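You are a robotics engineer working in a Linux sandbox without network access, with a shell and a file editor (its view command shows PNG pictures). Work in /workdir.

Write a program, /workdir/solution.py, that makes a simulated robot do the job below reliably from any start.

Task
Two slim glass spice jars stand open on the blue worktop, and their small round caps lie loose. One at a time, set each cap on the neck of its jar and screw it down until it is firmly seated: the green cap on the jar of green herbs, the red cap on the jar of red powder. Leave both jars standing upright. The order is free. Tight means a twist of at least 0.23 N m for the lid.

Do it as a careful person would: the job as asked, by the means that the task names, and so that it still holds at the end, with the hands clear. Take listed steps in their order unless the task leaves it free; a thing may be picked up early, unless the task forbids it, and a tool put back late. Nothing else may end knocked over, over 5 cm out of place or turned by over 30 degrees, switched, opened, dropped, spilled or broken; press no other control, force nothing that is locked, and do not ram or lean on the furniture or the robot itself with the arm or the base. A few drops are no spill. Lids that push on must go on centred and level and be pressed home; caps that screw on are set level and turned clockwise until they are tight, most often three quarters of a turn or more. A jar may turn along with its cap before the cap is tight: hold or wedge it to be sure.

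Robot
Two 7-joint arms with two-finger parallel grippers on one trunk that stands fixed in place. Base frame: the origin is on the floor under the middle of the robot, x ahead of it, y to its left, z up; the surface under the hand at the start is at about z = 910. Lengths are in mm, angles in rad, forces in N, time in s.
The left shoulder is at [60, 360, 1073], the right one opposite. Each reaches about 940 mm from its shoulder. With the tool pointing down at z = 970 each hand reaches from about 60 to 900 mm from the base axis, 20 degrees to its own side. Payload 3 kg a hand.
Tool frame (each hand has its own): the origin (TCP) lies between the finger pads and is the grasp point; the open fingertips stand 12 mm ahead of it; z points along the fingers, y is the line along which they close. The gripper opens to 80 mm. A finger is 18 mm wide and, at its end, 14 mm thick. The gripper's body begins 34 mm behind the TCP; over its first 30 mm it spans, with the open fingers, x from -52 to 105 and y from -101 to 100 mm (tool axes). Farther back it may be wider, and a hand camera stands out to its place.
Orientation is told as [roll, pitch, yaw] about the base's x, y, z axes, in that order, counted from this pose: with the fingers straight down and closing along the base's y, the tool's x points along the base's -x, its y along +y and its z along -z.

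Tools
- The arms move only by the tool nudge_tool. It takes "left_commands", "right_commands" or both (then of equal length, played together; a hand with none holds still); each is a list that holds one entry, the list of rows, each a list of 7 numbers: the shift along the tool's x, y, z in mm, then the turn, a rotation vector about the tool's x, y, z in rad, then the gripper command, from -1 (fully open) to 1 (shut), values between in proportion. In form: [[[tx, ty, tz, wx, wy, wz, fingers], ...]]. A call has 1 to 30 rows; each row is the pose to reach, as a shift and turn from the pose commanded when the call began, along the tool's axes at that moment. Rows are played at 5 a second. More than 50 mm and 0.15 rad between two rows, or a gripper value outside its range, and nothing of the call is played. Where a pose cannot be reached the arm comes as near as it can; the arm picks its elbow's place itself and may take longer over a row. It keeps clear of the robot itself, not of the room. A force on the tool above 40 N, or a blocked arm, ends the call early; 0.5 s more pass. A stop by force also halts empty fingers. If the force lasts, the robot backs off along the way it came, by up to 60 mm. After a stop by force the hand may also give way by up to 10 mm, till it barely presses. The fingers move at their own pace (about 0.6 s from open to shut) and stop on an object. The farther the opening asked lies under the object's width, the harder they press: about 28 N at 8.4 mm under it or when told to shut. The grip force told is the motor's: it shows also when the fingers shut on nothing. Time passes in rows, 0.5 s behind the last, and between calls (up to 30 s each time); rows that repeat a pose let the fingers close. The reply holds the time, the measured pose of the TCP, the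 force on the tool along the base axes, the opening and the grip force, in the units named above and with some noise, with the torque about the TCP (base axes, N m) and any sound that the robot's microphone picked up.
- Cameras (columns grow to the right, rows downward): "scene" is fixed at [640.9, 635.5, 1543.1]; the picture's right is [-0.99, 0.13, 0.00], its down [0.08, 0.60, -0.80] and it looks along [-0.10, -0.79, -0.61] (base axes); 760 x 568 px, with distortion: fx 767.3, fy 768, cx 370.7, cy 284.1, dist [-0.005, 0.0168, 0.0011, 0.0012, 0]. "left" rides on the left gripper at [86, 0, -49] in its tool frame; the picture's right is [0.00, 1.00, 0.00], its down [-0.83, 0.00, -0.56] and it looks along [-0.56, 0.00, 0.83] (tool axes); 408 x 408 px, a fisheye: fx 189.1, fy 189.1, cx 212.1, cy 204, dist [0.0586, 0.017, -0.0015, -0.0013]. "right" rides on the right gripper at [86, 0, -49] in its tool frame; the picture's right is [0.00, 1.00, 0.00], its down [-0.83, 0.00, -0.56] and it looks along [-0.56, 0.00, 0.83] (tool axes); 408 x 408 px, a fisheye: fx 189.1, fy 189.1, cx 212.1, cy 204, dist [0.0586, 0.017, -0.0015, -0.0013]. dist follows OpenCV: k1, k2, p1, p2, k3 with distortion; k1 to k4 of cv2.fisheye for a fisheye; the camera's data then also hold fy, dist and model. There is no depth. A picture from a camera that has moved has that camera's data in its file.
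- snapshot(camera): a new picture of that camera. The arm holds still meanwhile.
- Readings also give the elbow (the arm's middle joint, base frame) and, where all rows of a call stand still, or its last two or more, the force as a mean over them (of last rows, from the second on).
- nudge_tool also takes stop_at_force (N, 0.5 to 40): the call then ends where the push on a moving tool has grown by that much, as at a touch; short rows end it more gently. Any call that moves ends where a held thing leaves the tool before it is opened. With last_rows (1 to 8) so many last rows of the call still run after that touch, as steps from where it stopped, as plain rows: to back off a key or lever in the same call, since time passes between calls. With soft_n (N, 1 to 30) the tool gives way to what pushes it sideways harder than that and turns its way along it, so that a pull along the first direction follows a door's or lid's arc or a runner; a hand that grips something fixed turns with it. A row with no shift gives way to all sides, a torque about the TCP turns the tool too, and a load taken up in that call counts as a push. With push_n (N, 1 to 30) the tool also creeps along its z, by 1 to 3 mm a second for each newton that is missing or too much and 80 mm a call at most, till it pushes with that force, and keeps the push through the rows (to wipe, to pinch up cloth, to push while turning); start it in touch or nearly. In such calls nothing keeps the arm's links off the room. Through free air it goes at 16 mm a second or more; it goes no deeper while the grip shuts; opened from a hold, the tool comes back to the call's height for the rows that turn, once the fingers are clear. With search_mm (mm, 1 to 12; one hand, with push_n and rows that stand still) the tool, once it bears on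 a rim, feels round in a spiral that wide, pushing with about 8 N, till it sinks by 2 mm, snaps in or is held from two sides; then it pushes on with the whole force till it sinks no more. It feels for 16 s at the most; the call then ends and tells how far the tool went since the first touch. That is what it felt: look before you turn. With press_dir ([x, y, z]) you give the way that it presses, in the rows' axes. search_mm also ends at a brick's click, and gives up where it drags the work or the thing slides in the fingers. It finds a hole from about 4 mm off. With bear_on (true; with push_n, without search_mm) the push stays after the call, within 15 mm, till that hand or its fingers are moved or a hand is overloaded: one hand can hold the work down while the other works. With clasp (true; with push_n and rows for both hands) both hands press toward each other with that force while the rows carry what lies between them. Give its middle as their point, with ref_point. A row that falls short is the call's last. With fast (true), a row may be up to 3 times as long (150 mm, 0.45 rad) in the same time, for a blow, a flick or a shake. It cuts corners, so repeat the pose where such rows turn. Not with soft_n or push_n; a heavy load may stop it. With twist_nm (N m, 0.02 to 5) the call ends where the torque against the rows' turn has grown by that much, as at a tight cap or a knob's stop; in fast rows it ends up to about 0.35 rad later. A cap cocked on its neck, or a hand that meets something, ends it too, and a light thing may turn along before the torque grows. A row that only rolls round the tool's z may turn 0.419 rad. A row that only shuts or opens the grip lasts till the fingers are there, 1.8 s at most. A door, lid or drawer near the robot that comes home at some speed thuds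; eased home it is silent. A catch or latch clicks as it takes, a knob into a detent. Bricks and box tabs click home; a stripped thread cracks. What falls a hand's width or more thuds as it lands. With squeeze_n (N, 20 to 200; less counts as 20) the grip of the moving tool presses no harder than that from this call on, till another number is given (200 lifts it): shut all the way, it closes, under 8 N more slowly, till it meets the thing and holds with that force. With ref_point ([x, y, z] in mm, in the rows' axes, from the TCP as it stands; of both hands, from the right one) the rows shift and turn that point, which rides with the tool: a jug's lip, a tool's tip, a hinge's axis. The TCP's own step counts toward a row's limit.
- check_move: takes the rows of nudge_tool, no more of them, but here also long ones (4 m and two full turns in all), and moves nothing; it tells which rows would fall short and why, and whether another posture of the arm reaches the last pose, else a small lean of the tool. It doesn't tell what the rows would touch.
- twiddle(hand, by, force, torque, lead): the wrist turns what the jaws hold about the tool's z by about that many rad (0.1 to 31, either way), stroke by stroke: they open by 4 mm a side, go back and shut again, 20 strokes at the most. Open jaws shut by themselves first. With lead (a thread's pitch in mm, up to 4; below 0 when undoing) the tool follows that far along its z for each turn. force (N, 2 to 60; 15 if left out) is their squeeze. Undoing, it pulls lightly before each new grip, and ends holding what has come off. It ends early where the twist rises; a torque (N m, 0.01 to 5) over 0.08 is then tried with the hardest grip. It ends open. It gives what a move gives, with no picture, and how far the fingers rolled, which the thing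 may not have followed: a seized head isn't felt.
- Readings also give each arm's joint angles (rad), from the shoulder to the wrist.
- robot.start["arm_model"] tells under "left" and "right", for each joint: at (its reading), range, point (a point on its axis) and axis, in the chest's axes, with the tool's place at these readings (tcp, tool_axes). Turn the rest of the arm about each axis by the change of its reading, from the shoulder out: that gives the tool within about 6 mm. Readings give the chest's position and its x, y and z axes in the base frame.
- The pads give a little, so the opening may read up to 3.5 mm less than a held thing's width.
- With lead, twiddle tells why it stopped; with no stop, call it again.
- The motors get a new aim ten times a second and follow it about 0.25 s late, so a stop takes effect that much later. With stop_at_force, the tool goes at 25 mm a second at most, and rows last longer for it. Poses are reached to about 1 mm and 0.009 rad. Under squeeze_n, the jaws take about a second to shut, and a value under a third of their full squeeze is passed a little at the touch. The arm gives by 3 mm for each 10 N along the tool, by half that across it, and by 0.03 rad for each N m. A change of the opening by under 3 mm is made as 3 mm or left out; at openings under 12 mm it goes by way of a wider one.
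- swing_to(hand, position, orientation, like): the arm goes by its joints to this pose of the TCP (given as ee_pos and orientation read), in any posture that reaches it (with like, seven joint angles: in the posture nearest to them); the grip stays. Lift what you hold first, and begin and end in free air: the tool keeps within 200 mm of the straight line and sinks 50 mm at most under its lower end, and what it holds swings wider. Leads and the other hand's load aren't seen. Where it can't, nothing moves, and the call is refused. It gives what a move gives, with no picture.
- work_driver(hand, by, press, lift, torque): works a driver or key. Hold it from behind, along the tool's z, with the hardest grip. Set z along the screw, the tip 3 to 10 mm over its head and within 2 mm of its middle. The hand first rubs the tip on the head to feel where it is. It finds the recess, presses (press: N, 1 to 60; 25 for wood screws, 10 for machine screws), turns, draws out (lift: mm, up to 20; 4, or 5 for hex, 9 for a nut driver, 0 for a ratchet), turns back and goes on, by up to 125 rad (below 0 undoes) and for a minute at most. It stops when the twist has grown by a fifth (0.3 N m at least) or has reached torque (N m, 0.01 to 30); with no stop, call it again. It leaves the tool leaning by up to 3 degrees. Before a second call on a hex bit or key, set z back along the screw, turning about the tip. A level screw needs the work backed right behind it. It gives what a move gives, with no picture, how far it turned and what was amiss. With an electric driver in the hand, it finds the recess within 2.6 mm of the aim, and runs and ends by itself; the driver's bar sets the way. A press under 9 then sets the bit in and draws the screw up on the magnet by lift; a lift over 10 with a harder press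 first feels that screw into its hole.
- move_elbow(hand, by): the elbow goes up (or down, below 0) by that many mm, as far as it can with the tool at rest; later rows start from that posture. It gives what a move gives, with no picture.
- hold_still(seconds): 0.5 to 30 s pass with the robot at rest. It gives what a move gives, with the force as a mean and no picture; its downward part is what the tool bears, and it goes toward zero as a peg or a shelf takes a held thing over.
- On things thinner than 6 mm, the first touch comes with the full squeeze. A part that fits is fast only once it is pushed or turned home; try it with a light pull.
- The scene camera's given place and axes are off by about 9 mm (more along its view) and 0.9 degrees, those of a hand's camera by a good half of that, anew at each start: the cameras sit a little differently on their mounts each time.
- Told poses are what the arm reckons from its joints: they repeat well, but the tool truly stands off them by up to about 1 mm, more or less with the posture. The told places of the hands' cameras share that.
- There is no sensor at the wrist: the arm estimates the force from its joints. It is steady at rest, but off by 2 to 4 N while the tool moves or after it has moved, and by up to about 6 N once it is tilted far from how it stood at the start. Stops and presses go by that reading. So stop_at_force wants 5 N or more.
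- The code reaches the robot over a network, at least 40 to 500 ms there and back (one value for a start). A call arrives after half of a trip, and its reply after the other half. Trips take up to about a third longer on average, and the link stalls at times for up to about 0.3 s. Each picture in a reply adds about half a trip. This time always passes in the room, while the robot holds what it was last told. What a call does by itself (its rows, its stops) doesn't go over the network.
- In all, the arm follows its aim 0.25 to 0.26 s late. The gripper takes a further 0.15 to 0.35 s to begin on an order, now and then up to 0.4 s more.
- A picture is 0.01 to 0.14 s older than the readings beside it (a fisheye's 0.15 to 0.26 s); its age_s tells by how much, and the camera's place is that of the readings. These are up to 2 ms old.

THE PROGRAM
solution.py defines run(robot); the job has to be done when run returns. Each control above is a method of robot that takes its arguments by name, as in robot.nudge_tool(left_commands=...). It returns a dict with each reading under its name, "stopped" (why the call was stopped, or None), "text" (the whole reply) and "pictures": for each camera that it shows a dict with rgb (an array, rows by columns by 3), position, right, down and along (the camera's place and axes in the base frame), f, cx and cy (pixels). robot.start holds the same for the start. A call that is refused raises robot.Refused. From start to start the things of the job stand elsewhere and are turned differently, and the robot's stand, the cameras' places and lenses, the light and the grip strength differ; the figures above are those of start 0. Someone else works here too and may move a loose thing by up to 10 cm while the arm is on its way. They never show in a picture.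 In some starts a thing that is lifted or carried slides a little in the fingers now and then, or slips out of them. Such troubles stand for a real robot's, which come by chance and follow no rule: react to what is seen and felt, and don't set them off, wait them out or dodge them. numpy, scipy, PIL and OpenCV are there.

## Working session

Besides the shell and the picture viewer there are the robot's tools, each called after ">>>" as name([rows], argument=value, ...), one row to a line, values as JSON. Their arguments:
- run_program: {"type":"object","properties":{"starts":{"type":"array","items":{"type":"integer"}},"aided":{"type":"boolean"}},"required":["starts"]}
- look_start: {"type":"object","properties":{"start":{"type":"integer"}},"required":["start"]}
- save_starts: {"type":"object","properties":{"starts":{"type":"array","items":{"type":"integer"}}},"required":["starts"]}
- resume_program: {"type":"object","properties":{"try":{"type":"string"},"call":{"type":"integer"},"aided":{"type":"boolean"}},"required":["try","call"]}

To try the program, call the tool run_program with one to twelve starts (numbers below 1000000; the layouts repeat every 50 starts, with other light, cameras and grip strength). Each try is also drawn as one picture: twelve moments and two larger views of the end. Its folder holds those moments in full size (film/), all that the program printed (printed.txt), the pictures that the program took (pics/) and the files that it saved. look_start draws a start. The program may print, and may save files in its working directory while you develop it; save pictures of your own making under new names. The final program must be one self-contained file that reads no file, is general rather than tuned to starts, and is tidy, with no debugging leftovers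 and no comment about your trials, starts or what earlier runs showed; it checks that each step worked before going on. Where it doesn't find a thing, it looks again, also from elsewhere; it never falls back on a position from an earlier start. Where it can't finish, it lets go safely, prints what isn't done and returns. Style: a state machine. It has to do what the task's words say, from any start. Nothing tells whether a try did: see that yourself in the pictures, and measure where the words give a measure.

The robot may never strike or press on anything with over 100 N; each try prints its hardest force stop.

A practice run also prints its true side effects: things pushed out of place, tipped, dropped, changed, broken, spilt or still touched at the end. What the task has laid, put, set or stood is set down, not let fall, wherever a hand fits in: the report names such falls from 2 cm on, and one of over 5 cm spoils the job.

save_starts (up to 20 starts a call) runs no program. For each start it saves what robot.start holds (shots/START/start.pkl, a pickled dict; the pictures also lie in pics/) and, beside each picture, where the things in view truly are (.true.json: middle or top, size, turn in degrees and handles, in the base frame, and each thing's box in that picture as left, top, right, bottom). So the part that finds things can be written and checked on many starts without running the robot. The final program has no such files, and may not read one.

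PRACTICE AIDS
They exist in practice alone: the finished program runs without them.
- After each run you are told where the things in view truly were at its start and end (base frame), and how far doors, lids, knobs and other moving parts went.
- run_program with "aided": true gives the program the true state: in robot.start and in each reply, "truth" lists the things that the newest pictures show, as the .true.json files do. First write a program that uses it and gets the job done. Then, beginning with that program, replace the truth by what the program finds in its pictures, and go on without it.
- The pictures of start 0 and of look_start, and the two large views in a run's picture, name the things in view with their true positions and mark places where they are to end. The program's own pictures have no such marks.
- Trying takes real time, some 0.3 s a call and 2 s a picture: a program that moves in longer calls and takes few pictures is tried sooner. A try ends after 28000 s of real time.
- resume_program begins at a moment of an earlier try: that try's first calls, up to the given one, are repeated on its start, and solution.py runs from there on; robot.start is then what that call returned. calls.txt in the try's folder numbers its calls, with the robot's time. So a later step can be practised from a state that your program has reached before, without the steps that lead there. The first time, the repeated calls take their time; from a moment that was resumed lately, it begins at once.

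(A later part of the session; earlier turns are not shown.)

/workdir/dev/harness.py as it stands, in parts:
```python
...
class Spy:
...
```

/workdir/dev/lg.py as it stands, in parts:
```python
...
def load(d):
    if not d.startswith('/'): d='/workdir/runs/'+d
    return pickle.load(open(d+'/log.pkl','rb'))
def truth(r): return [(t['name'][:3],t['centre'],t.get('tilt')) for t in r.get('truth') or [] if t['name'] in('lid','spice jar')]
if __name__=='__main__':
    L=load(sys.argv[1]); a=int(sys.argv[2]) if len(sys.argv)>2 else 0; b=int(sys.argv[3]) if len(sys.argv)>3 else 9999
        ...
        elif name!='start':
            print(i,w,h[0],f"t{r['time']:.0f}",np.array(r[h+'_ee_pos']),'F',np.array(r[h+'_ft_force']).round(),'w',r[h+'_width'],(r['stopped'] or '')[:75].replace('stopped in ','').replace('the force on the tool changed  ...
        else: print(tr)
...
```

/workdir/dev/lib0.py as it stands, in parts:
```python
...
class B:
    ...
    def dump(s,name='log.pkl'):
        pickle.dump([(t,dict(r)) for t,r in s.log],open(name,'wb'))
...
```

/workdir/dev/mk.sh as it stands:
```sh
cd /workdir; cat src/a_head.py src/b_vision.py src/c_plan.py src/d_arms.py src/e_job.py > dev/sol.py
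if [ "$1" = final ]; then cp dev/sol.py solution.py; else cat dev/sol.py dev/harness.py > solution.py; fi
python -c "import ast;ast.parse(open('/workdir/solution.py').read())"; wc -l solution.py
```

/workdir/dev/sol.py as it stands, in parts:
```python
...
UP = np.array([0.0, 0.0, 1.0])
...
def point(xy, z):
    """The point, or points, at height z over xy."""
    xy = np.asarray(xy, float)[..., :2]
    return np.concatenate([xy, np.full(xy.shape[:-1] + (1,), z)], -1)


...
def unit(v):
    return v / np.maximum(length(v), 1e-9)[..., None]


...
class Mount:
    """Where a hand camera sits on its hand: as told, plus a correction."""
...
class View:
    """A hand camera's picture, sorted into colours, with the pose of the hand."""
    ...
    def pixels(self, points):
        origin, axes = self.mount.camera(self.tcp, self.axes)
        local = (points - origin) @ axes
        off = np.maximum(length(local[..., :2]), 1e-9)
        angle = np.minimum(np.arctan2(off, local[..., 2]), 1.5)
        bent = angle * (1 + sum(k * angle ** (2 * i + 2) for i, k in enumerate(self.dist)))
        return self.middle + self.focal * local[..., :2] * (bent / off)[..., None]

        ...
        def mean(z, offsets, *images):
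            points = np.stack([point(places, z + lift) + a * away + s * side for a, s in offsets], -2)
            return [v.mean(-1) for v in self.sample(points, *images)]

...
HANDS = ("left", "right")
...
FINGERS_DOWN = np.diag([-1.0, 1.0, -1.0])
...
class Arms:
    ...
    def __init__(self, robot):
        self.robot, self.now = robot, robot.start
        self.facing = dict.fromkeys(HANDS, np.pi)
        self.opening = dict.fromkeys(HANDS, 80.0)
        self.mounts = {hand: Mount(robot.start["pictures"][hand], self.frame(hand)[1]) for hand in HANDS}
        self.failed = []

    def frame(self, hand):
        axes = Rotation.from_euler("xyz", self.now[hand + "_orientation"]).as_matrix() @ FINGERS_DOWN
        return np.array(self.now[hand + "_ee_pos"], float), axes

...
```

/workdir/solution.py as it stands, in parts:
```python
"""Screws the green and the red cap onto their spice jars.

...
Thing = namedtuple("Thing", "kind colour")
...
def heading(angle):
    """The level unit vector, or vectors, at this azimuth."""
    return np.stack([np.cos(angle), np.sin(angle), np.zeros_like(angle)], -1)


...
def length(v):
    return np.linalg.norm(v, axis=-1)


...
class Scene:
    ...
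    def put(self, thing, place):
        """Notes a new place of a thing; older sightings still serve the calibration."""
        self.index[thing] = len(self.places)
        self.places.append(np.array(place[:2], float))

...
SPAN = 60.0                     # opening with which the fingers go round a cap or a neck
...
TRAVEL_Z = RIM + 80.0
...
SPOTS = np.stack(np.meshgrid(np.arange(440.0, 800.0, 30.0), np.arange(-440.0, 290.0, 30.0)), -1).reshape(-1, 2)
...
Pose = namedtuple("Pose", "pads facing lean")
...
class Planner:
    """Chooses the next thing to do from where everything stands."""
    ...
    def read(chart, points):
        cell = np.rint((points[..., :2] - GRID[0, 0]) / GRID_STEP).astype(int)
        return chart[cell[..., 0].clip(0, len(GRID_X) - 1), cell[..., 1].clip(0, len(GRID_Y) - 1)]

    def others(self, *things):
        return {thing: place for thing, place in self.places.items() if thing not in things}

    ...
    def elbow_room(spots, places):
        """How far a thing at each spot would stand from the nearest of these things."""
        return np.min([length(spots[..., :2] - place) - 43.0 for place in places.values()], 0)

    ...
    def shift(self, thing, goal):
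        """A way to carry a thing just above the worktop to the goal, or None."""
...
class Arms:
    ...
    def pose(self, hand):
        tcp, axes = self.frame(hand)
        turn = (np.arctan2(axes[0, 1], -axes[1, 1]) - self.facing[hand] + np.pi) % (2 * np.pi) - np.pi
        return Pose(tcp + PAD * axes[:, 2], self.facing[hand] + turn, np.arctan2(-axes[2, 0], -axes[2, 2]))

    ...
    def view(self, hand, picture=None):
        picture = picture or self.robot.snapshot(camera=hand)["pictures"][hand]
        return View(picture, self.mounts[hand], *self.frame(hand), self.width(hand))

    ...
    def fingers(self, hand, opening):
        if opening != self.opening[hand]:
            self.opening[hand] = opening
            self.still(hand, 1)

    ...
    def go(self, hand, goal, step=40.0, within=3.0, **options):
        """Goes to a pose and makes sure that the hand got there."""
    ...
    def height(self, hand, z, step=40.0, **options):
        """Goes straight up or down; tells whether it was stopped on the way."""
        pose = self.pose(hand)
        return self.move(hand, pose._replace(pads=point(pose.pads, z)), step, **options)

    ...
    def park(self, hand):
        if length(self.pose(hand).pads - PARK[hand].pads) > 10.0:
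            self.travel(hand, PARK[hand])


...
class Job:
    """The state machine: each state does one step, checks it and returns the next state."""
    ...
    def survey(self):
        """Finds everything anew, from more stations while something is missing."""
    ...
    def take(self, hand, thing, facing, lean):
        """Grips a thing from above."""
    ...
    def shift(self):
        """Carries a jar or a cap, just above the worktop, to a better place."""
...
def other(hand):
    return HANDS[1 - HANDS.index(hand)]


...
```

```bash
cd /workdir/dev; python lg.py 012_start0 20 113 | sed "s/\['stops so far.*//" | cut -c1-230
```

```text
   STEP Shift(thing=Thing(kind='cap', colour='red'), hand='left', facing=(0.5235987755982987), lean=(0.4363323129985824), path=[([590., -20.]), ([650., 190.])])
20 shift/take/confirm PIC l 
21 shift/take/go l t54 [570.9 -41.  972.2] F [-1.  2. -0.] w 59.8   
22 shift/take/confirm PIC l 
23 shift/take/go l t57 [571.1 -42.4 939.7] F [0. 1. 0.] w 59.8   
24 shift/take/go l t58 [570.7 -40.6 926.8] F [-1.  1.  1.] w 59.8   
25 shift/take/go l t59 [570.6 -41.7 926.9] F [ 0.  1. -0.] w 59.8   
26 shift/take/grip/fingers l t61 [570.6 -41.7 926.8] F [ 0.  1. -0.] w 38.5   
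27 shift/height l t63 [570.6 -41.7 932.2] F [-1.  2.  0.] w 38.5  lid[570,-41,924]/1 
28 shift/go l t64 [590.8 -18.9 932.2] F [0. 1. 0.] w 38.5  lid[591,-18,924] 
29 shift/go l t69 [651.2 191.  930.8] F [-0.  2.  1.] w 38.1  lid[651,191,921]/3 
30 shift PIC l 
31 shift/set_down/height l t71 [651.5 190.6 929.4] F [-1.  2.  1.] w 38.1 row 5 (left hand): touch as w lid[651,191,920]/3 
32 shift/set_down/fingers l t72 [651.5 190.6 929.4] F [-1.  2.  0.] w 60.2  lid[651,191,919] 
33 shift/height l t74 [ 651.   191.6 1093.4] F [-1.  0. -1.] w 60.2   
34 shift/confirm PIC l 
   STEP Shift(thing=Thing(kind='jar', colour='red'), hand='right', facing=(3.9269908169872414), lean=(0.4363323129985824), path=[([ 770., -230.])])
35 shift/park/travel/go l t78 [ 483.   316.7 1150.4] F [-1.  0. -2.] w 60.2   
36 shift/park/travel/go l t81 [ 331.   430.4 1204. ] F [ 0. -0. -1.] w 60.2   
37 shift/take/travel/go r t85 [ 761.8   30.4 1093.2] F [-1. -1.  0.] w 59.8   
38 shift/take/confirm PIC r 
39 shift/take/go r t89 [ 763.5   30.6 1035.4] F [-1.  0.  3.] w 59.8   
40 shift/take/confirm PIC r 
41 shift/take/go r t91 [ 763.    30.4 1016.7] F [0. 1. 2.] w 59.8   
42 shift/take/go r t92 [ 762.4   30.9 1005.3] F [-0. -0.  1.] w 59.8   
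43 shift/take/grip/fingers r t94 [ 762.1   30.6 1005.3] F [-0.  0.  1.] w 33.2  spi[765,32,960]/1 
44 shift/height r t95 [ 762.    30.5 1009.9] F [-0. -0. -2.] w 33.2  spi[765,32,964]/1 
45 shift/go r t101 [ 768.1 -230.8 1009.5] F [-1.  1. -0.] w 33.2  spi[770,-229,964] 
46 shift PIC r 
47 shift/set_down/height r t103 [ 768.1 -230.7 1005.4] F [-1.  1.  2.] w 33.2 row 5 (right hand): touch as  spi[770,-229,960] 
48 shift/set_down/fingers r t104 [ 768.1 -230.7 1005.4] F [-1.  1.  2.] w 60.2   
49 shift/height r t106 [ 767.9 -232.1 1093.4] F [-0. -1.  0.] w 60.2   
50 shift/confirm PIC r 
   STEP Shift(thing=Thing(kind='cap', colour='green'), hand='left', facing=(1.0471975511965979), lean=(0.4363323129985824), path=[([530., 100.])])
51 shift/park/travel/go r t111 [ 329.7 -428.9 1202.9] F [ 2.  1. -0.] w 60.2   
52 shift/take/travel/go l t114 [ 449.5  294.  1148.6] F [-0.  1. -1.] w 60.2   
53 shift/take/travel/go l t116 [ 569.3  158.8 1092.8] F [-1.  1. -0.] w 60.2   
54 shift/take/confirm PIC l 
55 shift/take/go l t122 [570.4 159.4 971.8] F [-0.  0. -2.] w 60.2   
56 shift/take/confirm PIC l 
57 recover/clear_hands/park/travel/height l t124 [ 570.5  159.7 1063. ] F [-0.  1. -1.] w 60.2   
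58 recover/clear_hands/park/travel/go l t127 [ 450.1  295.6 1133.5] F [-1. -0.  0.] w 60.2   
59 recover/clear_hands/park/travel/go l t130 [ 330.   429.5 1203.6] F [-2. -1. -1.] w 60.2   
60 survey/travel/go l t133 [ 547.4   68.8 1174.3] F [-1.  0. -1.] w 60.2   
61 survey PIC l 
62 survey/travel/go l t137 [ 550.5   70.1 1173. ] F [-1.  0. -2.] w 60.2   
63 survey PIC l 
64 survey/travel/go l t141 [ 549.9   69.7 1173.7] F [-1.  0. -2.] w 60.2   
65 survey PIC l 
66 survey/park/travel/go l t145 [ 440.2  250.4 1189.1] F [-1. -1. -2.] w 60.2   
67 survey/park/travel/go l t148 [ 331.   430.1 1203.7] F [ 0.  0. -1.] w 60.2   
68 survey/travel/go r t150 [ 599.7 -219.8 1173.1] F [-1. -1.  0.] w 60.2   
69 survey PIC r 
70 survey/travel/go r t155 [ 600.4 -220.5 1173. ] F [-0. -0.  0.] w 60.2   
71 survey PIC r 
72 survey/travel/go r t159 [ 600.2 -219.8 1173.8] F [-0. -0.  0.] w 60.2   
73 survey PIC r 
   STEP Shift(thing=Thing(kind='jar', colour='green'), hand='left', facing=(2.0943951023931953), lean=(0.4363323129985824), path=[([680., 100.])])
74 shift/park/travel/go r t166 [ 464.5 -324.3 1188.5] F [0. 1. 0.] w 60.2   
75 shift/park/travel/go r t169 [ 329.8 -430.7 1204.3] F [1. 0. 1.] w 60.2   
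76 shift/take/travel/go l t173 [ 796.6  105.8 1091.4] F [-0.  0. -0.] w 60.2   
77 shift/take/confirm PIC l 
78 shift/take/go l t176 [ 796.5  104.9 1035.1] F [-0.  0. -0.] w 60.2   
79 shift/take/confirm PIC l 
80 shift/take/go l t178 [ 798.4  105.1 1017.1] F [-1.  1. -0.] w 60.2   
81 shift/take/go l t180 [ 798.1  105.1 1004.9] F [-1.  1. -0.] w 60.2   
82 shift/take/grip/fingers l t181 [ 798.1  105.1 1005.3] F [-1.  1. -0.] w 33.9   
83 shift/height l t182 [ 798.2  104.9 1010.4] F [ 0.  0. -2.] w 33.2  spi[798,104,964] 
84 shift/go l t185 [ 679.5  102.5 1010.5] F [1. 0. 1.] w 33.9  spi[691,94,962]/18 
85 shift PIC l 
86 shift/set_down/height l t187 [ 679.5  101.6 1010.7] F [-0.  1.  1.] w 33.9 row 4 (left hand): touch as w  
87 shift/set_down/fingers l t189 [ 679.6  101.6 1010.6] F [-1.  1. -1.] w 59.8  spi[701,84,960]/2 
88 shift/height l t190 [ 678.6  101.1 1093. ] F [-0.  0. -0.] w 59.8  spi[703,84,960] 
89 shift/confirm PIC l 
90 recover/clear_hands/park/travel/go l t194 [ 328.9  429.4 1202.5] F [-1.  0.  0.] w 59.8   
91 survey/travel/go l t197 [ 550.9   70.5 1174.9] F [ 0.  1. -0.] w 59.8   
92 survey PIC l 
93 survey/travel/go l t201 [ 549.3   69.6 1173.1] F [1. 1. 0.] w 59.8   
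94 survey PIC l 
95 survey/travel/go l t205 [ 550.2   70.5 1172.7] F [ 1. -0. -1.] w 59.8   
96 survey PIC l 
97 survey/park/travel/go l t208 [ 439.8  249.9 1188.2] F [-0.  0. -0.] w 59.8   
98 survey/park/travel/go l t211 [ 329.2  430.3 1205.4] F [ 0. -0. -0.] w 59.8   
99 survey/travel/go r t214 [ 599.8 -219.5 1173.2] F [-0. -1.  1.] w 60.2   
100 survey PIC r 
101 survey/travel/go r t218 [ 600.5 -220.7 1173.7] F [-0. -0.  1.] w 60.2   
102 survey PIC r 
103 survey/travel/go r t222 [ 599.8 -219.4 1173.5] F [ 0.  0. -0.] w 60.2   
104 survey PIC r 
   STEP Capping(colour='green', bearing=(1.3089969389957472), facing=(2.879793265790644))
105 hold_jar/park/travel/go r t229 [ 464.7 -324.5 1189. ] F [0. 1. 0.] w 60.2   
106 hold_jar/park/travel/go r t232 [ 330.8 -430.5 1203.8] F [0. 1. 1.] w 60.2   
107 hold_jar/go r t235 [ 508.6 -202.1 1153.1] F [ 1. -4.  1.] w 80.1   
108 hold_jar/go r t238 [ 686.9   25.4 1102.1] F [-2. -3.  2.] w 80.1   
109 hold_jar/confirm PIC r 
110 hold_jar/go r t244 [686.4  25.6 967. ] F [-3. -3.  3.] w 80.1   
111 hold_jar/confirm PIC r 
112 hold_jar/go r t248 [700.1  78.5 966.4] F [-0. -4.  3.] w 80.1   
```

View /workdir/dev/z.png

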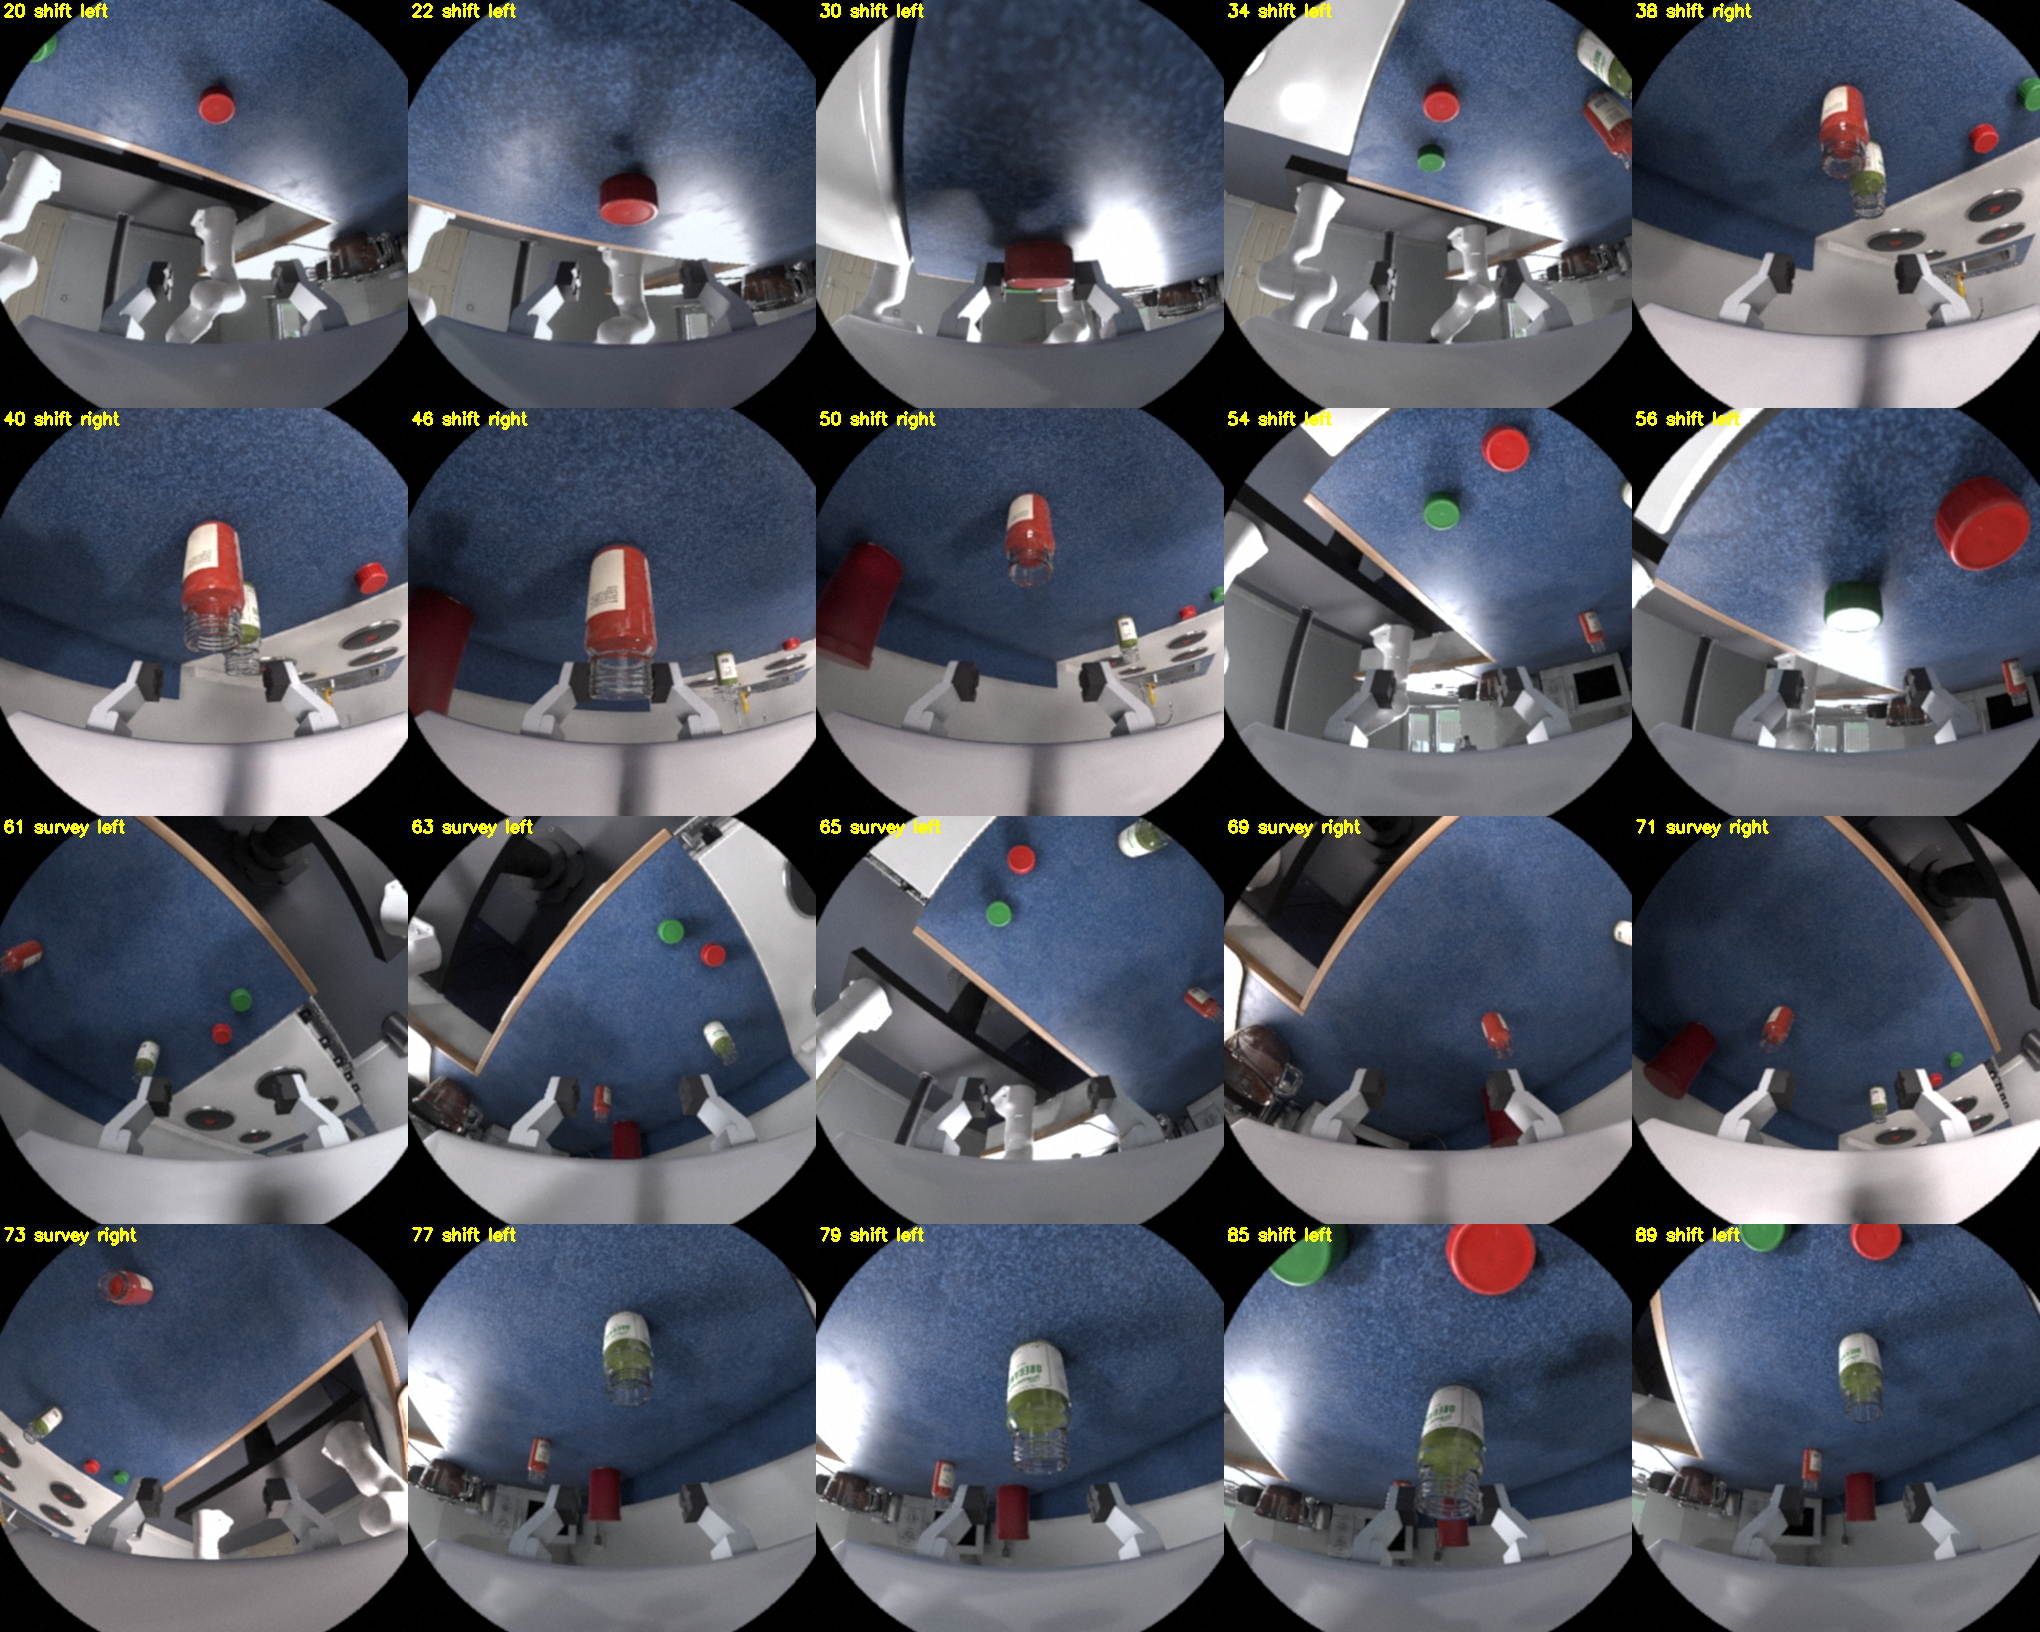

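```bash
cd /workdir/dev; cat > prof.py <<'E'
from lg import *
from sol import *
def mkview(L,i):
    name,k,r,st,ex=L[i]; h=k['camera']
    j=i
    while h+'_ee_pos' not in L[j][2]: j-=1
    now=L[j][2]
    fr=lambda now:(np.array(now[h+'_ee_pos'],float),Rotation.from_euler("xyz", now[h+"_orientation"]).as_matrix() @ FINGERS_DOWN)
    m=Mount(L[0][2]['pictures'][h],fr(L[0][2])[1]); m.error=ex['mounts'][HANDS.index(h)].copy()
    return View(r['pictures'][h],m,*fr(now),now[h+'_width'])
if __name__=='__main__':
    L=load('012_start0'); ims=[]
    for i,c in ((46,[770,-229,4]),(111,[703,84,0]),(40,[765,32,0])):
        v=mkview(L,i); im=cv2.resize(v.rgb.astype(np.uint8)[:,:,::-1],None,fx=4,fy=4,interpolation=cv2.INTER_CUBIC)
        c=np.array(c,float); aw=unit(point(c-v.origin,0)); sd=np.cross(UP,aw); uv=[]
        for z in range(0,101,10):
            for s in (-1,1):
                p=v.pixels(c+(910+z)*UP+s*21.5*sd); q=tuple((p*4+1.5).astype(int)); uv.append(q); cv2.circle(im,q,2,(0,255,255),-1)
                if s>0: cv2.putText(im,str(z),(q[0]+8,q[1]),0,.45,(0,255,255))
        m=np.mean(uv,0).astype(int); ims.append(cv2.getRectSubPix(im,(560,760),(float(m[0]),float(m[1]))))
    cv2.imwrite('z.png',np.hstack(ims))
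E
python prof.py
```

```text
(no output)
```

View /workdir/dev/z.png

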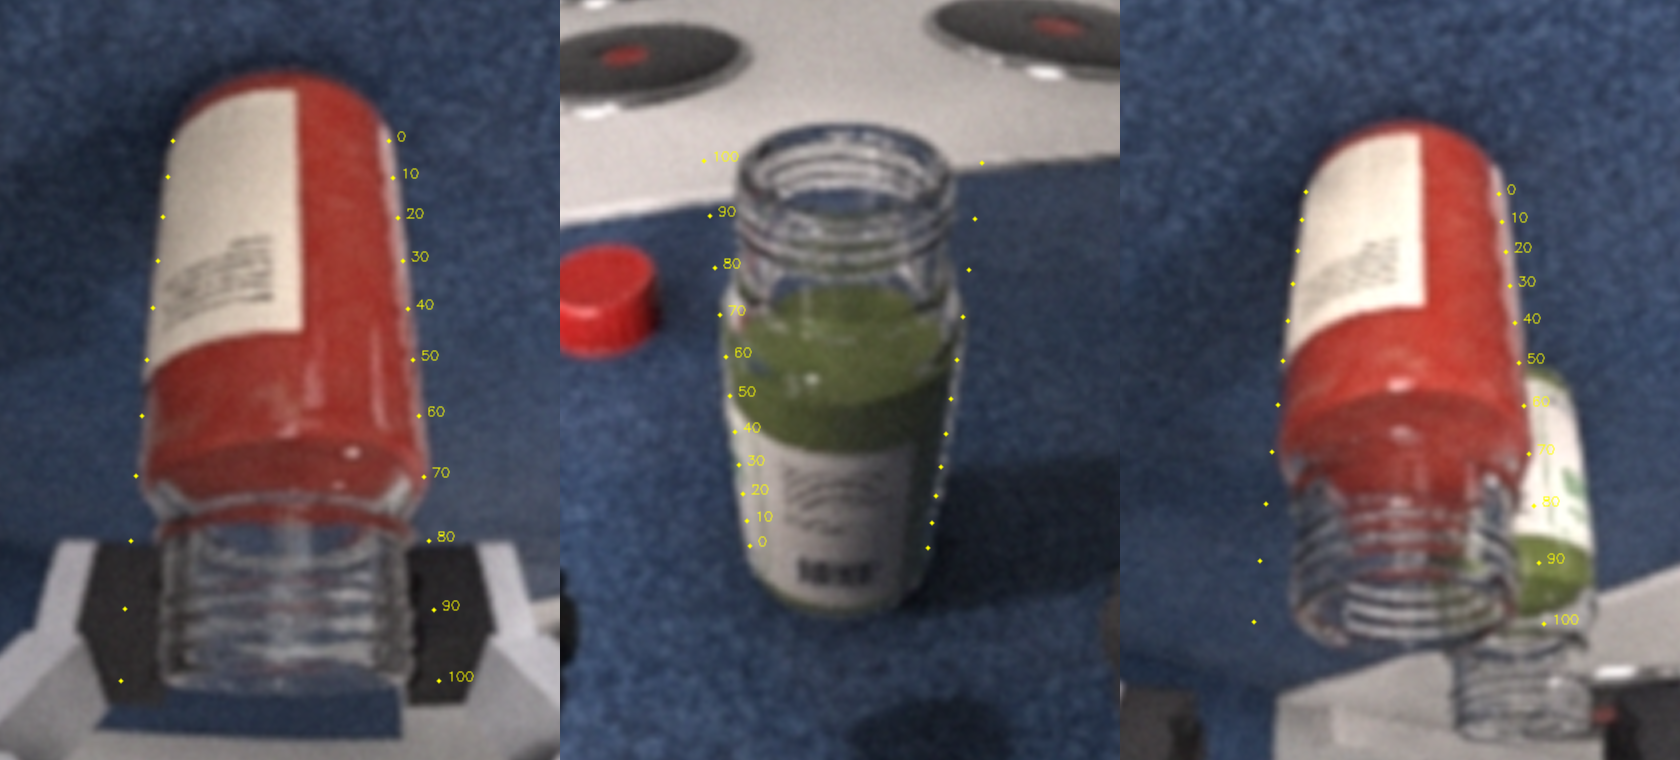

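```bash
cd /workdir; sh dev/mk.sh; cat >> solution.py <<'E'

def run(robot):
    spy = Spy(robot)
    job = spy.job = Job(spy)
    A = job.arms
    try:
        job.survey()
        job.confirm = lambda hand, thing: (A.view(hand), job.scene[thing])[1]
        def truth(thing, xy):
            tr = [t for t in A.now["truth"] if t["name"] == ("lid" if thing.kind == "cap" else "spice jar")]
            return min(tr, key=lambda t: length(np.array(t["centre"][:2]) - xy))
        for thing in (Thing("jar", "green"), Thing("cap", "red"), Thing("jar", "red"), Thing("cap", "green")):
            P = Planner({t: job.scene[t] for t in job.scene.index}, job.scene.blue, [])
            spots = [s for s in SPOTS if 130 < length(s - job.scene[thing]) < 200 and P.read(P.to_edge, s) > 70 and P.elbow_room(s, P.others(thing)) > 70]
            step = next(filter(None, (x for x in (P.shift(thing, s) for s in spots) if x and len(x.path) == 1)), None)
            if step is None: continue
            thing, hand, facing, lean, path = step
            A.park(other(hand))
            job.take(hand, thing, facing, lean)
            p0 = A.pose(hand).pads; z = p0[2]
            def rel():
                p = A.pose(hand).pads; t = truth(thing, p[:2]); d = np.array(t["centre"]) - p; h = heading(facing)
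                return "%.0f,%.0f,%.0f/%d" % (d @ h, d @ np.cross(UP, h), d[2], t["tilt"])
            out = [rel()]
            A.height(hand, z + 18.0, 6); out.append(rel())
            for s in (0.25, .5, .75, 1):
                A.go(hand, Pose(point(p0[:2] + s * (path[0] - p0[:2]), z + 18.0), facing, lean), 12.0); A.view(hand); out.append(rel())
            A.height(hand, z - 3, 2, stop_at_force=5); out.append(rel())
            A.fingers(hand, SPAN); out.append(rel())
            print(thing.kind, hand[0], *out)
            job.scene.put(thing, truth(thing, A.pose(hand).pads[:2])["centre"])
            A.height(hand, TRAVEL_Z)
    except Trouble as t:
        print("trouble", t)
    finally:
        for e in spy.log:
            if 'pictures' in e[2]: e[2]['pictures'] = {c: p for c, p in e[2]['pictures'].items() if c != 'scene'}
        pickle.dump(spy.log, open('log.pkl', 'wb'))
E
```

```text
1041 solution.py
```

>>> run_program(starts=[0,1,2,4,5,6], aided=true)

```text
start 0: the program ran to its end; ended at 125 s after 68 calls; force stops 0; side effects: spice tipped; spice was pushed out of place; picture: runs/016_start0/film.png
truly, at the start (base frame, mm): spice jar middle [798.0, 105.0, 960.0], turned -117.0 degrees; spice jar middle [765.0, 32.0, 960.0], turned 79.0 degrees; lid middle [570.0, -41.0, 919.0], turned -90.0 degrees; lid middle [570.0, 159.0, 919.0], turned -90.0 degrees; cooker oven dial middle [498.0, 342.0, 857.0], turned to 0.0 degrees (shut 0.0, open 260.0); red canister lid middle [1000.0, -361.0, 1065.0], turned -90.0 degrees; corner drawer middle [655.0, -285.0, 770.0], slid to 0.0 (shut 0.0, open 380.0); cooker front right knob middle [498.0, 473.0, 857.0], turned to 180.0 degrees (shut 180.0, open 0.0); red canister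 middle [1000.0, -361.0, 990.0], turned -90.0 degrees
truly, at the end (base frame, mm): spice jar middle [651.0, 70.0, 960.0], turned -117.0 degrees; spice jar middle [749.0, -42.0, 962.0], turned 75.0 degrees; lid middle [560.0, -229.0, 919.0], turned -90.0 degrees; lid middle [570.0, 159.0, 919.0], turned -90.0 degrees; red canister lid middle [1000.0, -361.0, 1065.0], turned -90.0 degrees; red canister middle [1000.0, -361.0, 990.0], turned -90.0 degrees
truly, parts that move: cooker oven dial turns from 0 (shut) to 260 (open) degrees: 0 at the start, 0 to 0 on the way, 0 at the end; corner drawer slides from 0 (shut) to 380 (open) mm: 0 at the start, 0 to 0 on the way, 0 at the end; cooker front right knob turns from 180 (shut) to 0 (open) degrees: 180 at the start, 180 to 180 on the way, 180 at the end; cooker-side drawer slides from 0 (shut) to 380 (open) mm: 0 at the start, 0 to 0 on the way, 0 at the end; cooker back right knob turns from 180 (shut) to 0 (open) degrees: 180 at the start, 180 to 180 on the way, 180 at the end
jar l 0,-1,-42/0 -0,-0,-42/0 0,-1,-43/0 0,-1,-43/0 -0,-1,-43/1 1,-1,-42/0 0,-1,-43/0 1,-1,-43/0
cap r -0,-1,-5/0 -0,-0,-5/1 -0,0,-5/0 -0,0,-6/0 -1,-0,-6/1 -0,-0,-5/1 0,-0,-5/1 -1,0,-5/0
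trouble the right hand didn't get to its place: stopped in row 4 (right hand): the held thing left the tool; the commanded pose is now the measured one

start 1: the program ran to its end; ended at 157 s after 100 calls; force stops 0; side effects: none; picture: runs/016_start1/film.png
truly, at the start (base frame, mm): spice jar middle [561.0, 24.0, 960.0], turned 161.0 degrees; spice jar middle [669.0, -95.0, 960.0], turned 107.0 degrees; lid middle [468.0, 20.0, 919.0], turned -90.0 degrees; lid middle [468.0, -180.0, 919.0], turned -90.0 degrees; cooker oven dial middle [448.0, 342.0, 857.0], turned to 0.0 degrees (shut 0.0, open 260.0); cooker-side drawer middle [606.0, 80.0, 771.0], slid to 0.0 (shut 0.0, open 380.0); cooker front right knob middle [448.0, 473.0, 857.0], turned to 180.0 degrees (shut 180.0, open 0.0)
truly, at the end (base frame, mm): spice jar middle [710.0, 10.0, 960.0], turned 160.0 degrees; spice jar middle [652.0, -290.0, 960.0], turned 108.0 degrees; lid middle [561.0, 130.0, 919.0], turned -90.0 degrees; cooker-side drawer middle [606.0, 80.0, 771.0], slid to 0.0 (shut 0.0, open 380.0); cooker oven dial middle [448.0, 342.0, 857.0], turned to 0.0 degrees (shut 0.0, open 260.0); lid middle [500.0, -350.0, 919.0], turned -90.0 degrees; batter bowl middle [377.0, -711.0, 978.0], turned -66.0 degrees; cooker front right knob middle [448.0, 473.0, 857.0], turned to 180.0 degrees (shut 180.0, open 0.0)
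truly, parts that move: cooker oven dial turns from 0 (shut) to 260 (open) degrees: 0 at the start, 0 to 0 on the way, 0 at the end; cooker-side drawer slides from 0 (shut) to 380 (open) mm: 0 at the start, 0 to 0 on the way, 0 at the end; cooker front right knob turns from 180 (shut) to 0 (open) degrees: 180 at the start, 180 to 180 on the way, 180 at the end; corner drawer slides from 0 (shut) to 380 (open) mm: 0 at the start, 0 to 0 on the way, 0 at the end; cooker back right knob turns from 180 (shut) to 0 (open) degrees: 180 at the start, 180 to 180 on the way, 180 at the end
jar l 0,-0,-42/0 0,0,-42/0 0,1,-42/1 1,0,-43/0 1,0,-43/1 0,0,-42/0 1,1,-42/0 1,1,-42/0
cap r 0,0,-5/0 -0,0,-5/0 -0,0,-5/0 0,-0,-4/0 -0,1,-5/0 -0,0,-5/0 -0,-0,-5/1 -0,-0,-5/0
jar r -1,-1,-42/0 -1,0,-42/0 -1,-1,-43/1 -1,-0,-42/0 -2,0,-42/0 -1,-0,-42/0 -1,-0,-42/0 -1,-0,-42/0
cap l -1,-0,-5/0 -1,-0,-4/0 -0,-0,-5/1 -1,-1,-4/1 0,-0,-4/0 0,-0,-5/0 -1,-0,-5/1 0,-1,-5/0

start 2: the program ran to its end; ended at 83 s after 54 calls; force stops 0; side effects: none; picture: runs/016_start2/film.png
truly, at the start (base frame, mm): spice jar middle [703.0, -282.0, 960.0], turned 54.0 degrees; spice jar middle [855.0, -414.0, 960.0], turned -2.0 degrees; lid middle [620.0, -106.0, 919.0], turned -90.0 degrees; lid middle [620.0, -306.0, 919.0], turned -90.0 degrees
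truly, at the end (base frame, mm): spice jar middle [620.0, -441.0, 960.0], turned 55.0 degrees; spice jar middle [855.0, -414.0, 960.0], turned -2.0 degrees; lid middle [741.0, -169.0, 919.0], turned -90.0 degrees; lid middle [620.0, -306.0, 919.0], turned -90.0 degrees; corner drawer middle [705.0, -335.0, 770.0], slid to 0.0 (shut 0.0, open 380.0); cooker front right knob middle [548.0, 423.0, 857.0], turned to 180.0 degrees (shut 180.0, open 0.0); cooker oven dial middle [548.0, 292.0, 857.0], turned to 0.0 degrees (shut 0.0, open 260.0)
truly, parts that move: cooker oven dial turns from 0 (shut) to 260 (open) degrees: 0 at the start, 0 to 0 on the way, 0 at the end; cooker-side drawer slides from 0 (shut) to 380 (open) mm: 0 at the start, 0 to 0 on the way, 0 at the end; cooker front right knob turns from 180 (shut) to 0 (open) degrees: 180 at the start, 180 to 180 on the way, 180 at the end; cooker back right knob turns from 180 (shut) to 0 (open) degrees: 180 at the start, 180 to 180 on the way, 180 at the end; corner drawer slides from 0 (shut) to 380 (open) mm: 0 at the start, 0 to 0 on the way, 0 at the end
jar r 0,-0,-42/0 1,-0,-42/1 0,-0,-42/1 1,-1,-43/1 0,0,-42/0 0,-1,-42/1 1,-1,-43/0 1,-1,-43/0
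cap r 1,1,-4/0 1,-0,-5/0 1,-1,-5/0 1,-0,-5/0 1,-0,-4/0 1,0,-5/0 0,0,-5/0 1,1,-2/0

start 4: the program ran to its end; ended at 124 s after 79 calls; force stops 0; side effects: none; picture: runs/016_start4/film.png
truly, at the start (base frame, mm): spice jar middle [711.0, 227.0, 960.0], turned -80.0 degrees; spice jar middle [769.0, -58.0, 960.0], turned 163.0 degrees; lid middle [570.0, -60.0, 919.0], turned -90.0 degrees; lid middle [570.0, 140.0, 919.0], turned -90.0 degrees; cooker oven dial middle [498.0, 342.0, 857.0], turned to 0.0 degrees (shut 0.0, open 260.0); cooker front right knob middle [498.0, 473.0, 857.0], turned to 180.0 degrees (shut 180.0, open 0.0); cooker back right knob middle [498.0, 604.0, 857.0], turned to 180.0 degrees (shut 180.0, open 0.0); corner drawer middle [655.0, -285.0, 770.0], slid to 0.0 (shut 0.0, open 380.0)
truly, at the end (base frame, mm): spice jar middle [649.0, 40.0, 960.0], turned -81.0 degrees; spice jar middle [681.0, -229.0, 960.0], turned 164.0 degrees; lid middle [561.0, -230.0, 919.0], turned -90.0 degrees; corner drawer middle [655.0, -285.0, 770.0], slid to 0.0 (shut 0.0, open 380.0); red canister lid middle [1000.0, -380.0, 1065.0], turned -90.0 degrees; red canister middle [1000.0, -380.0, 990.0], turned -90.0 degrees; cooker front right knob middle [498.0, 473.0, 857.0], turned to 180.0 degrees (shut 180.0, open 0.0); cooker oven dial middle [498.0, 342.0, 857.0], turned to 0.0 degrees (shut 0.0, open 260.0); lid middle [570.0, 140.0, 919.0], turned -90.0 degrees; cooker-side drawer middle [656.0, 80.0, 771.0], slid to 0.0 (shut 0.0, open 380.0)
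truly, parts that move: cooker oven dial turns from 0 (shut) to 260 (open) degrees: 0 at the start, 0 to 0 on the way, 0 at the end; cooker front right knob turns from 180 (shut) to 0 (open) degrees: 180 at the start, 180 to 180 on the way, 180 at the end; cooker back right knob turns from 180 (shut) to 0 (open) degrees: 180 at the start, 180 to 180 on the way, 180 at the end; corner drawer slides from 0 (shut) to 380 (open) mm: 0 at the start, 0 to 0 on the way, 0 at the end; cooker-side drawer slides from 0 (shut) to 380 (open) mm: 0 at the start, 0 to 0 on the way, 0 at the end
jar l -0,0,-42/1 -0,0,-42/1 -1,-0,-42/0 -1,-0,-42/1 -1,0,-42/0 -1,-0,-42/1 -1,1,-42/1 -1,1,-42/0
cap r -0,0,-6/0 -0,0,-6/1 -1,-0,-5/0 -0,-0,-6/1 -0,0,-5/0 -0,1,-6/1 1,-0,-6/1 1,-0,-6/0
jar r -0,0,-42/0 -0,-0,-42/1 -1,-0,-42/0 -0,-0,-42/0 -0,-1,-42/0 -1,-1,-41/1 -1,-1,-42/1 -2,0,-42/0

start 5: the program ran to its end; ended at 61 s after 31 calls; force stops 0; side effects: none; picture: runs/016_start5/film.png
truly, at the start (base frame, mm): spice jar middle [728.0, 166.0, 960.0], turned -166.0 degrees; spice jar middle [766.0, 71.0, 960.0], turned 0.0 degrees; lid middle [570.0, -11.0, 919.0], turned -90.0 degrees; cooker front right knob middle [498.0, 473.0, 857.0], turned to 180.0 degrees (shut 180.0, open 0.0); cooker oven dial middle [498.0, 342.0, 857.0], turned to 0.0 degrees (shut 0.0, open 260.0); lid middle [570.0, 189.0, 919.0], turned -90.0 degrees; cooker back right knob middle [498.0, 604.0, 857.0], turned to 180.0 degrees (shut 180.0, open 0.0); cooker-side drawer middle [656.0, 80.0, 771.0], slid to 0.0 (shut 0.0, open 380.0)
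truly, at the end (base frame, mm): spice jar middle [728.0, 166.0, 960.0], turned -166.0 degrees; spice jar middle [766.0, 71.0, 960.0], turned 0.0 degrees; lid middle [558.0, -129.0, 919.0], turned -92.0 degrees; corner drawer middle [655.0, -285.0, 770.0], slid to 0.0 (shut 0.0, open 380.0); cooker-side drawer middle [656.0, 80.0, 771.0], slid to 0.0 (shut 0.0, open 380.0); lid middle [570.0, 189.0, 919.0], turned -90.0 degrees; batter bowl middle [427.0, -711.0, 978.0], turned -66.0 degrees
truly, parts that move: cooker front right knob turns from 180 (shut) to 0 (open) degrees: 180 at the start, 180 to 180 on the way, 180 at the end; cooker oven dial turns from 0 (shut) to 260 (open) degrees: 0 at the start, 0 to 0 on the way, 0 at the end; cooker back right knob turns from 180 (shut) to 0 (open) degrees: 180 at the start, 180 to 180 on the way, 180 at the end; cooker-side drawer slides from 0 (shut) to 380 (open) mm: 0 at the start, 0 to 0 on the way, 0 at the end; corner drawer slides from 0 (shut) to 380 (open) mm: 0 at the start, 0 to 0 on the way, 0 at the end
trouble the left hand didn't get to its place: stopped in row 5 (left hand): the held thing left the tool; the commanded pose is now the measured one

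start 6: the program ran to its end; ended at 67 s after 43 calls; force stops 0; side effects: none; picture: runs/016_start6/film.png
truly, at the start (base frame, mm): spice jar middle [498.0, -143.0, 960.0], turned 151.0 degrees; spice jar middle [482.0, -311.0, 960.0], turned -158.0 degrees; lid middle [570.0, 100.0, 919.0], turned -90.0 degrees; lid middle [570.0, -100.0, 919.0], turned -90.0 degrees
truly, at the end (base frame, mm): spice jar middle [620.0, -291.0, 960.0], turned 151.0 degrees; spice jar middle [482.0, -311.0, 960.0], turned -158.0 degrees; lid middle [604.0, -124.0, 919.0], turned -77.0 degrees; lid middle [570.0, 100.0, 919.0], turned -90.0 degrees; cooker front right knob middle [498.0, 423.0, 857.0], turned to 180.0 degrees (shut 180.0, open 0.0); cooker back right knob middle [498.0, 554.0, 857.0], turned to 180.0 degrees (shut 180.0, open 0.0); cooker oven dial middle [498.0, 292.0, 857.0], turned to 0.0 degrees (shut 0.0, open 260.0)
truly, parts that move: cooker oven dial turns from 0 (shut) to 260 (open) degrees: 0 at the start, 0 to 0 on the way, 0 at the end; cooker-side drawer slides from 0 (shut) to 380 (open) mm: 0 at the start, 0 to 0 on the way, 0 at the end; cooker front right knob turns from 180 (shut) to 0 (open) degrees: 180 at the start, 180 to 180 on the way, 180 at the end; cooker back right knob turns from 180 (shut) to 0 (open) degrees: 180 at the start, 180 to 180 on the way, 180 at the end; corner drawer slides from 0 (shut) to 380 (open) mm: 0 at the start, 0 to 0 on the way, 0 at the end
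jar r -1,0,-43/0 -0,-0,-43/0 0,0,-43/1 0,-0,-43/1 -1,0,-43/1 0,0,-43/1 -0,0,-43/1 -0,-1,-43/0
trouble the right hand didn't get to its place: stopped in row 5 (right hand): the held thing left the tool; the commanded pose is now the measured one
```

```bash
cd /workdir/dev; sed -i "s/if not l.startswith(('left','right','chest','time','stopped'))/if not l.startswith(('left','right','chest','time','stopped','stops so'))/" lg.py; python lg.py 016_start0 58 70 | cut -c1-260; python lg.py 016_start5 24 34 | cut -c1-260; python lg.py 016_start6 36 45 | cut -c1-260; python - <<'E'
from lg import *
L=load('016_start0'); print(L[-1][1]); print(L[-1][2]['text'])
E
```

```text
   STEP None
58 take/travel/go r t111 [ 762.3   31.1 1094. ] F [-1. -1.  2.] w 60.2   
59 take/<lambda> PIC r 
60 take/go r t115 [ 763.1   30.8 1035.2] F [0. 0. 3.] w 60.2   
61 take/<lambda> PIC r 
62 take/go r t117 [ 762.    30.4 1016.3] F [-1.  1.  1.] w 60.2   
63 take/go r t118 [ 762.3   30.7 1005.6] F [-0.  0.  1.] w 60.2   
64 take/grip/fingers r t120 [ 762.7   31.2 1005.8] F [-1. -1.  1.] w 32.9  spi[765,33,960] 
65 height r t122 [ 762.8   30.4 1024. ] F [-0.  1. -3.] w 32.9  spi[765,32,978] 
66 go r t123 [ 748.7  -11.1 1023.3] F [-0.  2. -1.] w 32.9  spi[751,-10,977] 
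67  PIC r spi[751,-10,978]
68 go r t125 [ 735.6  -54.4 1025.3] F [-2.  2.  5.] w 23.1 row 4 (right hand): the held thing left the tool; the commanded  spi[746,-38,962]/14 
   STEP None
24 take/go l t53 [570.3  -9.9 926.8] F [-1. -1.  2.] w 60.1   
25 take/grip/fingers l t55 [570.5  -9.8 927. ] F [-1. -1.  2.] w 38.2   
26 height l t56 [570.4  -9.6 944.8] F [ 1. -2.  1.] w 38.6  lid[570,-11,937] 
27 go l t58 [567.7 -58.  945.3] F [-0. -0.  1.] w 38.2  lid[567,-59,938] 
28  PIC l 
29 go l t59 [ 566.6 -103.7  945. ] F [ 0. -1.  1.] w 38.2  lid[566,-105,937] 
30  PIC l 
31 go l t61 [ 563.4 -147.7  945.6] F [0. 1. 0.] w 0.0 row 5 (left hand): the held thing left the tool; the commanded p lid[558,-129,919] 
   STEP None
36 take/<lambda> PIC r 
37 take/go r t60 [569.9 -99.5 973.2] F [-1. -2.  1.] w 60.5   
38 take/<lambda> PIC r 
39 take/go r t62 [ 569.8 -101.   939. ] F [ 0.  0. -1.] w 60.5   
40 take/go r t63 [ 570.2 -100.7  927.9] F [ 0. -0.  1.] w 60.5   
41 take/grip/fingers r t64 [ 570.4 -100.9  927.4] F [-0. -1.  0.] w 38.6   
42 height r t66 [ 569.8 -100.8  945.6] F [-0. -1.  1.] w 38.6  lid[570,-100,937] 
43 go r t67 [ 613.1 -125.7  945.1] F [-1. -1.  0.] w 0.0 row 5 (right hand): the held thing left the tool; the commanded  lid[604,-124,919] 
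{'right_commands': [[[7.451714232201655, -7.871243792636018, -3.547664106088026, -0.007642888517524579, 0.00016834905955953977, 0.002905122325304334, 1.0], [14.903383357293235, -15.716629684436525, -7.095423403434306, -0.0078978164903495, 0.00033669808817309233, 0.0023590349790728127, 1.0], [22.355051994898027, -23.56201492261371, -10.643182376809728, -0.008152650817812536, 0.0005050470548943188, 0.001812903907316276, 1.0], [29.806720145566043, -31.407399506767756, -14.190941026466664, -0.008407391496090315, 0.0006733959287771365, 0.001266729118219419, 1.0]]]}
time: 125.0
left_ee_pos: [328.4, 428.9, 1201.7]
left_orientation: [0.0, -0.002, 0.003]
left_ft_force: [0.4, 0.3, -0.7]
left_torque: [0.02, -0.18, -0.41]
left_width: 60.2
left_grip_force: 0.0
left_joint angles: [-0.59, -0.93, 0.213, 2.487, 0.171, 1.571, -0.457]
left_elbow: [-101.0, 232.1, 1326.1]
right_ee_pos: [735.6, -54.4, 1025.3]
right_orientation: [0.005, -0.443, 0.529]
right_ft_force: [-1.5, 2.4, 4.9]
right_torque: [-0.03, 0.17, -0.31]
right_width: 23.1
right_grip_force: 0.4
right_joint angles: [0.445, 0.443, -0.028, 1.726, 0.122, 0.536, -0.197]
right_elbow: [249.8, -271.9, 1322.9]
right joints allow a turn about the tool's z of: [2.618, -4.014]
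chest position: [-0.1, 0.1, 1073.1]
chest axes: [[1.0, 0.0001, 0.0], [-0.0001, 1.0, 0.0], [0.0, 0.0, 1.0]]
stopped in row 4 (right hand): the held thing left the tool; the commanded pose is now the measured one
```

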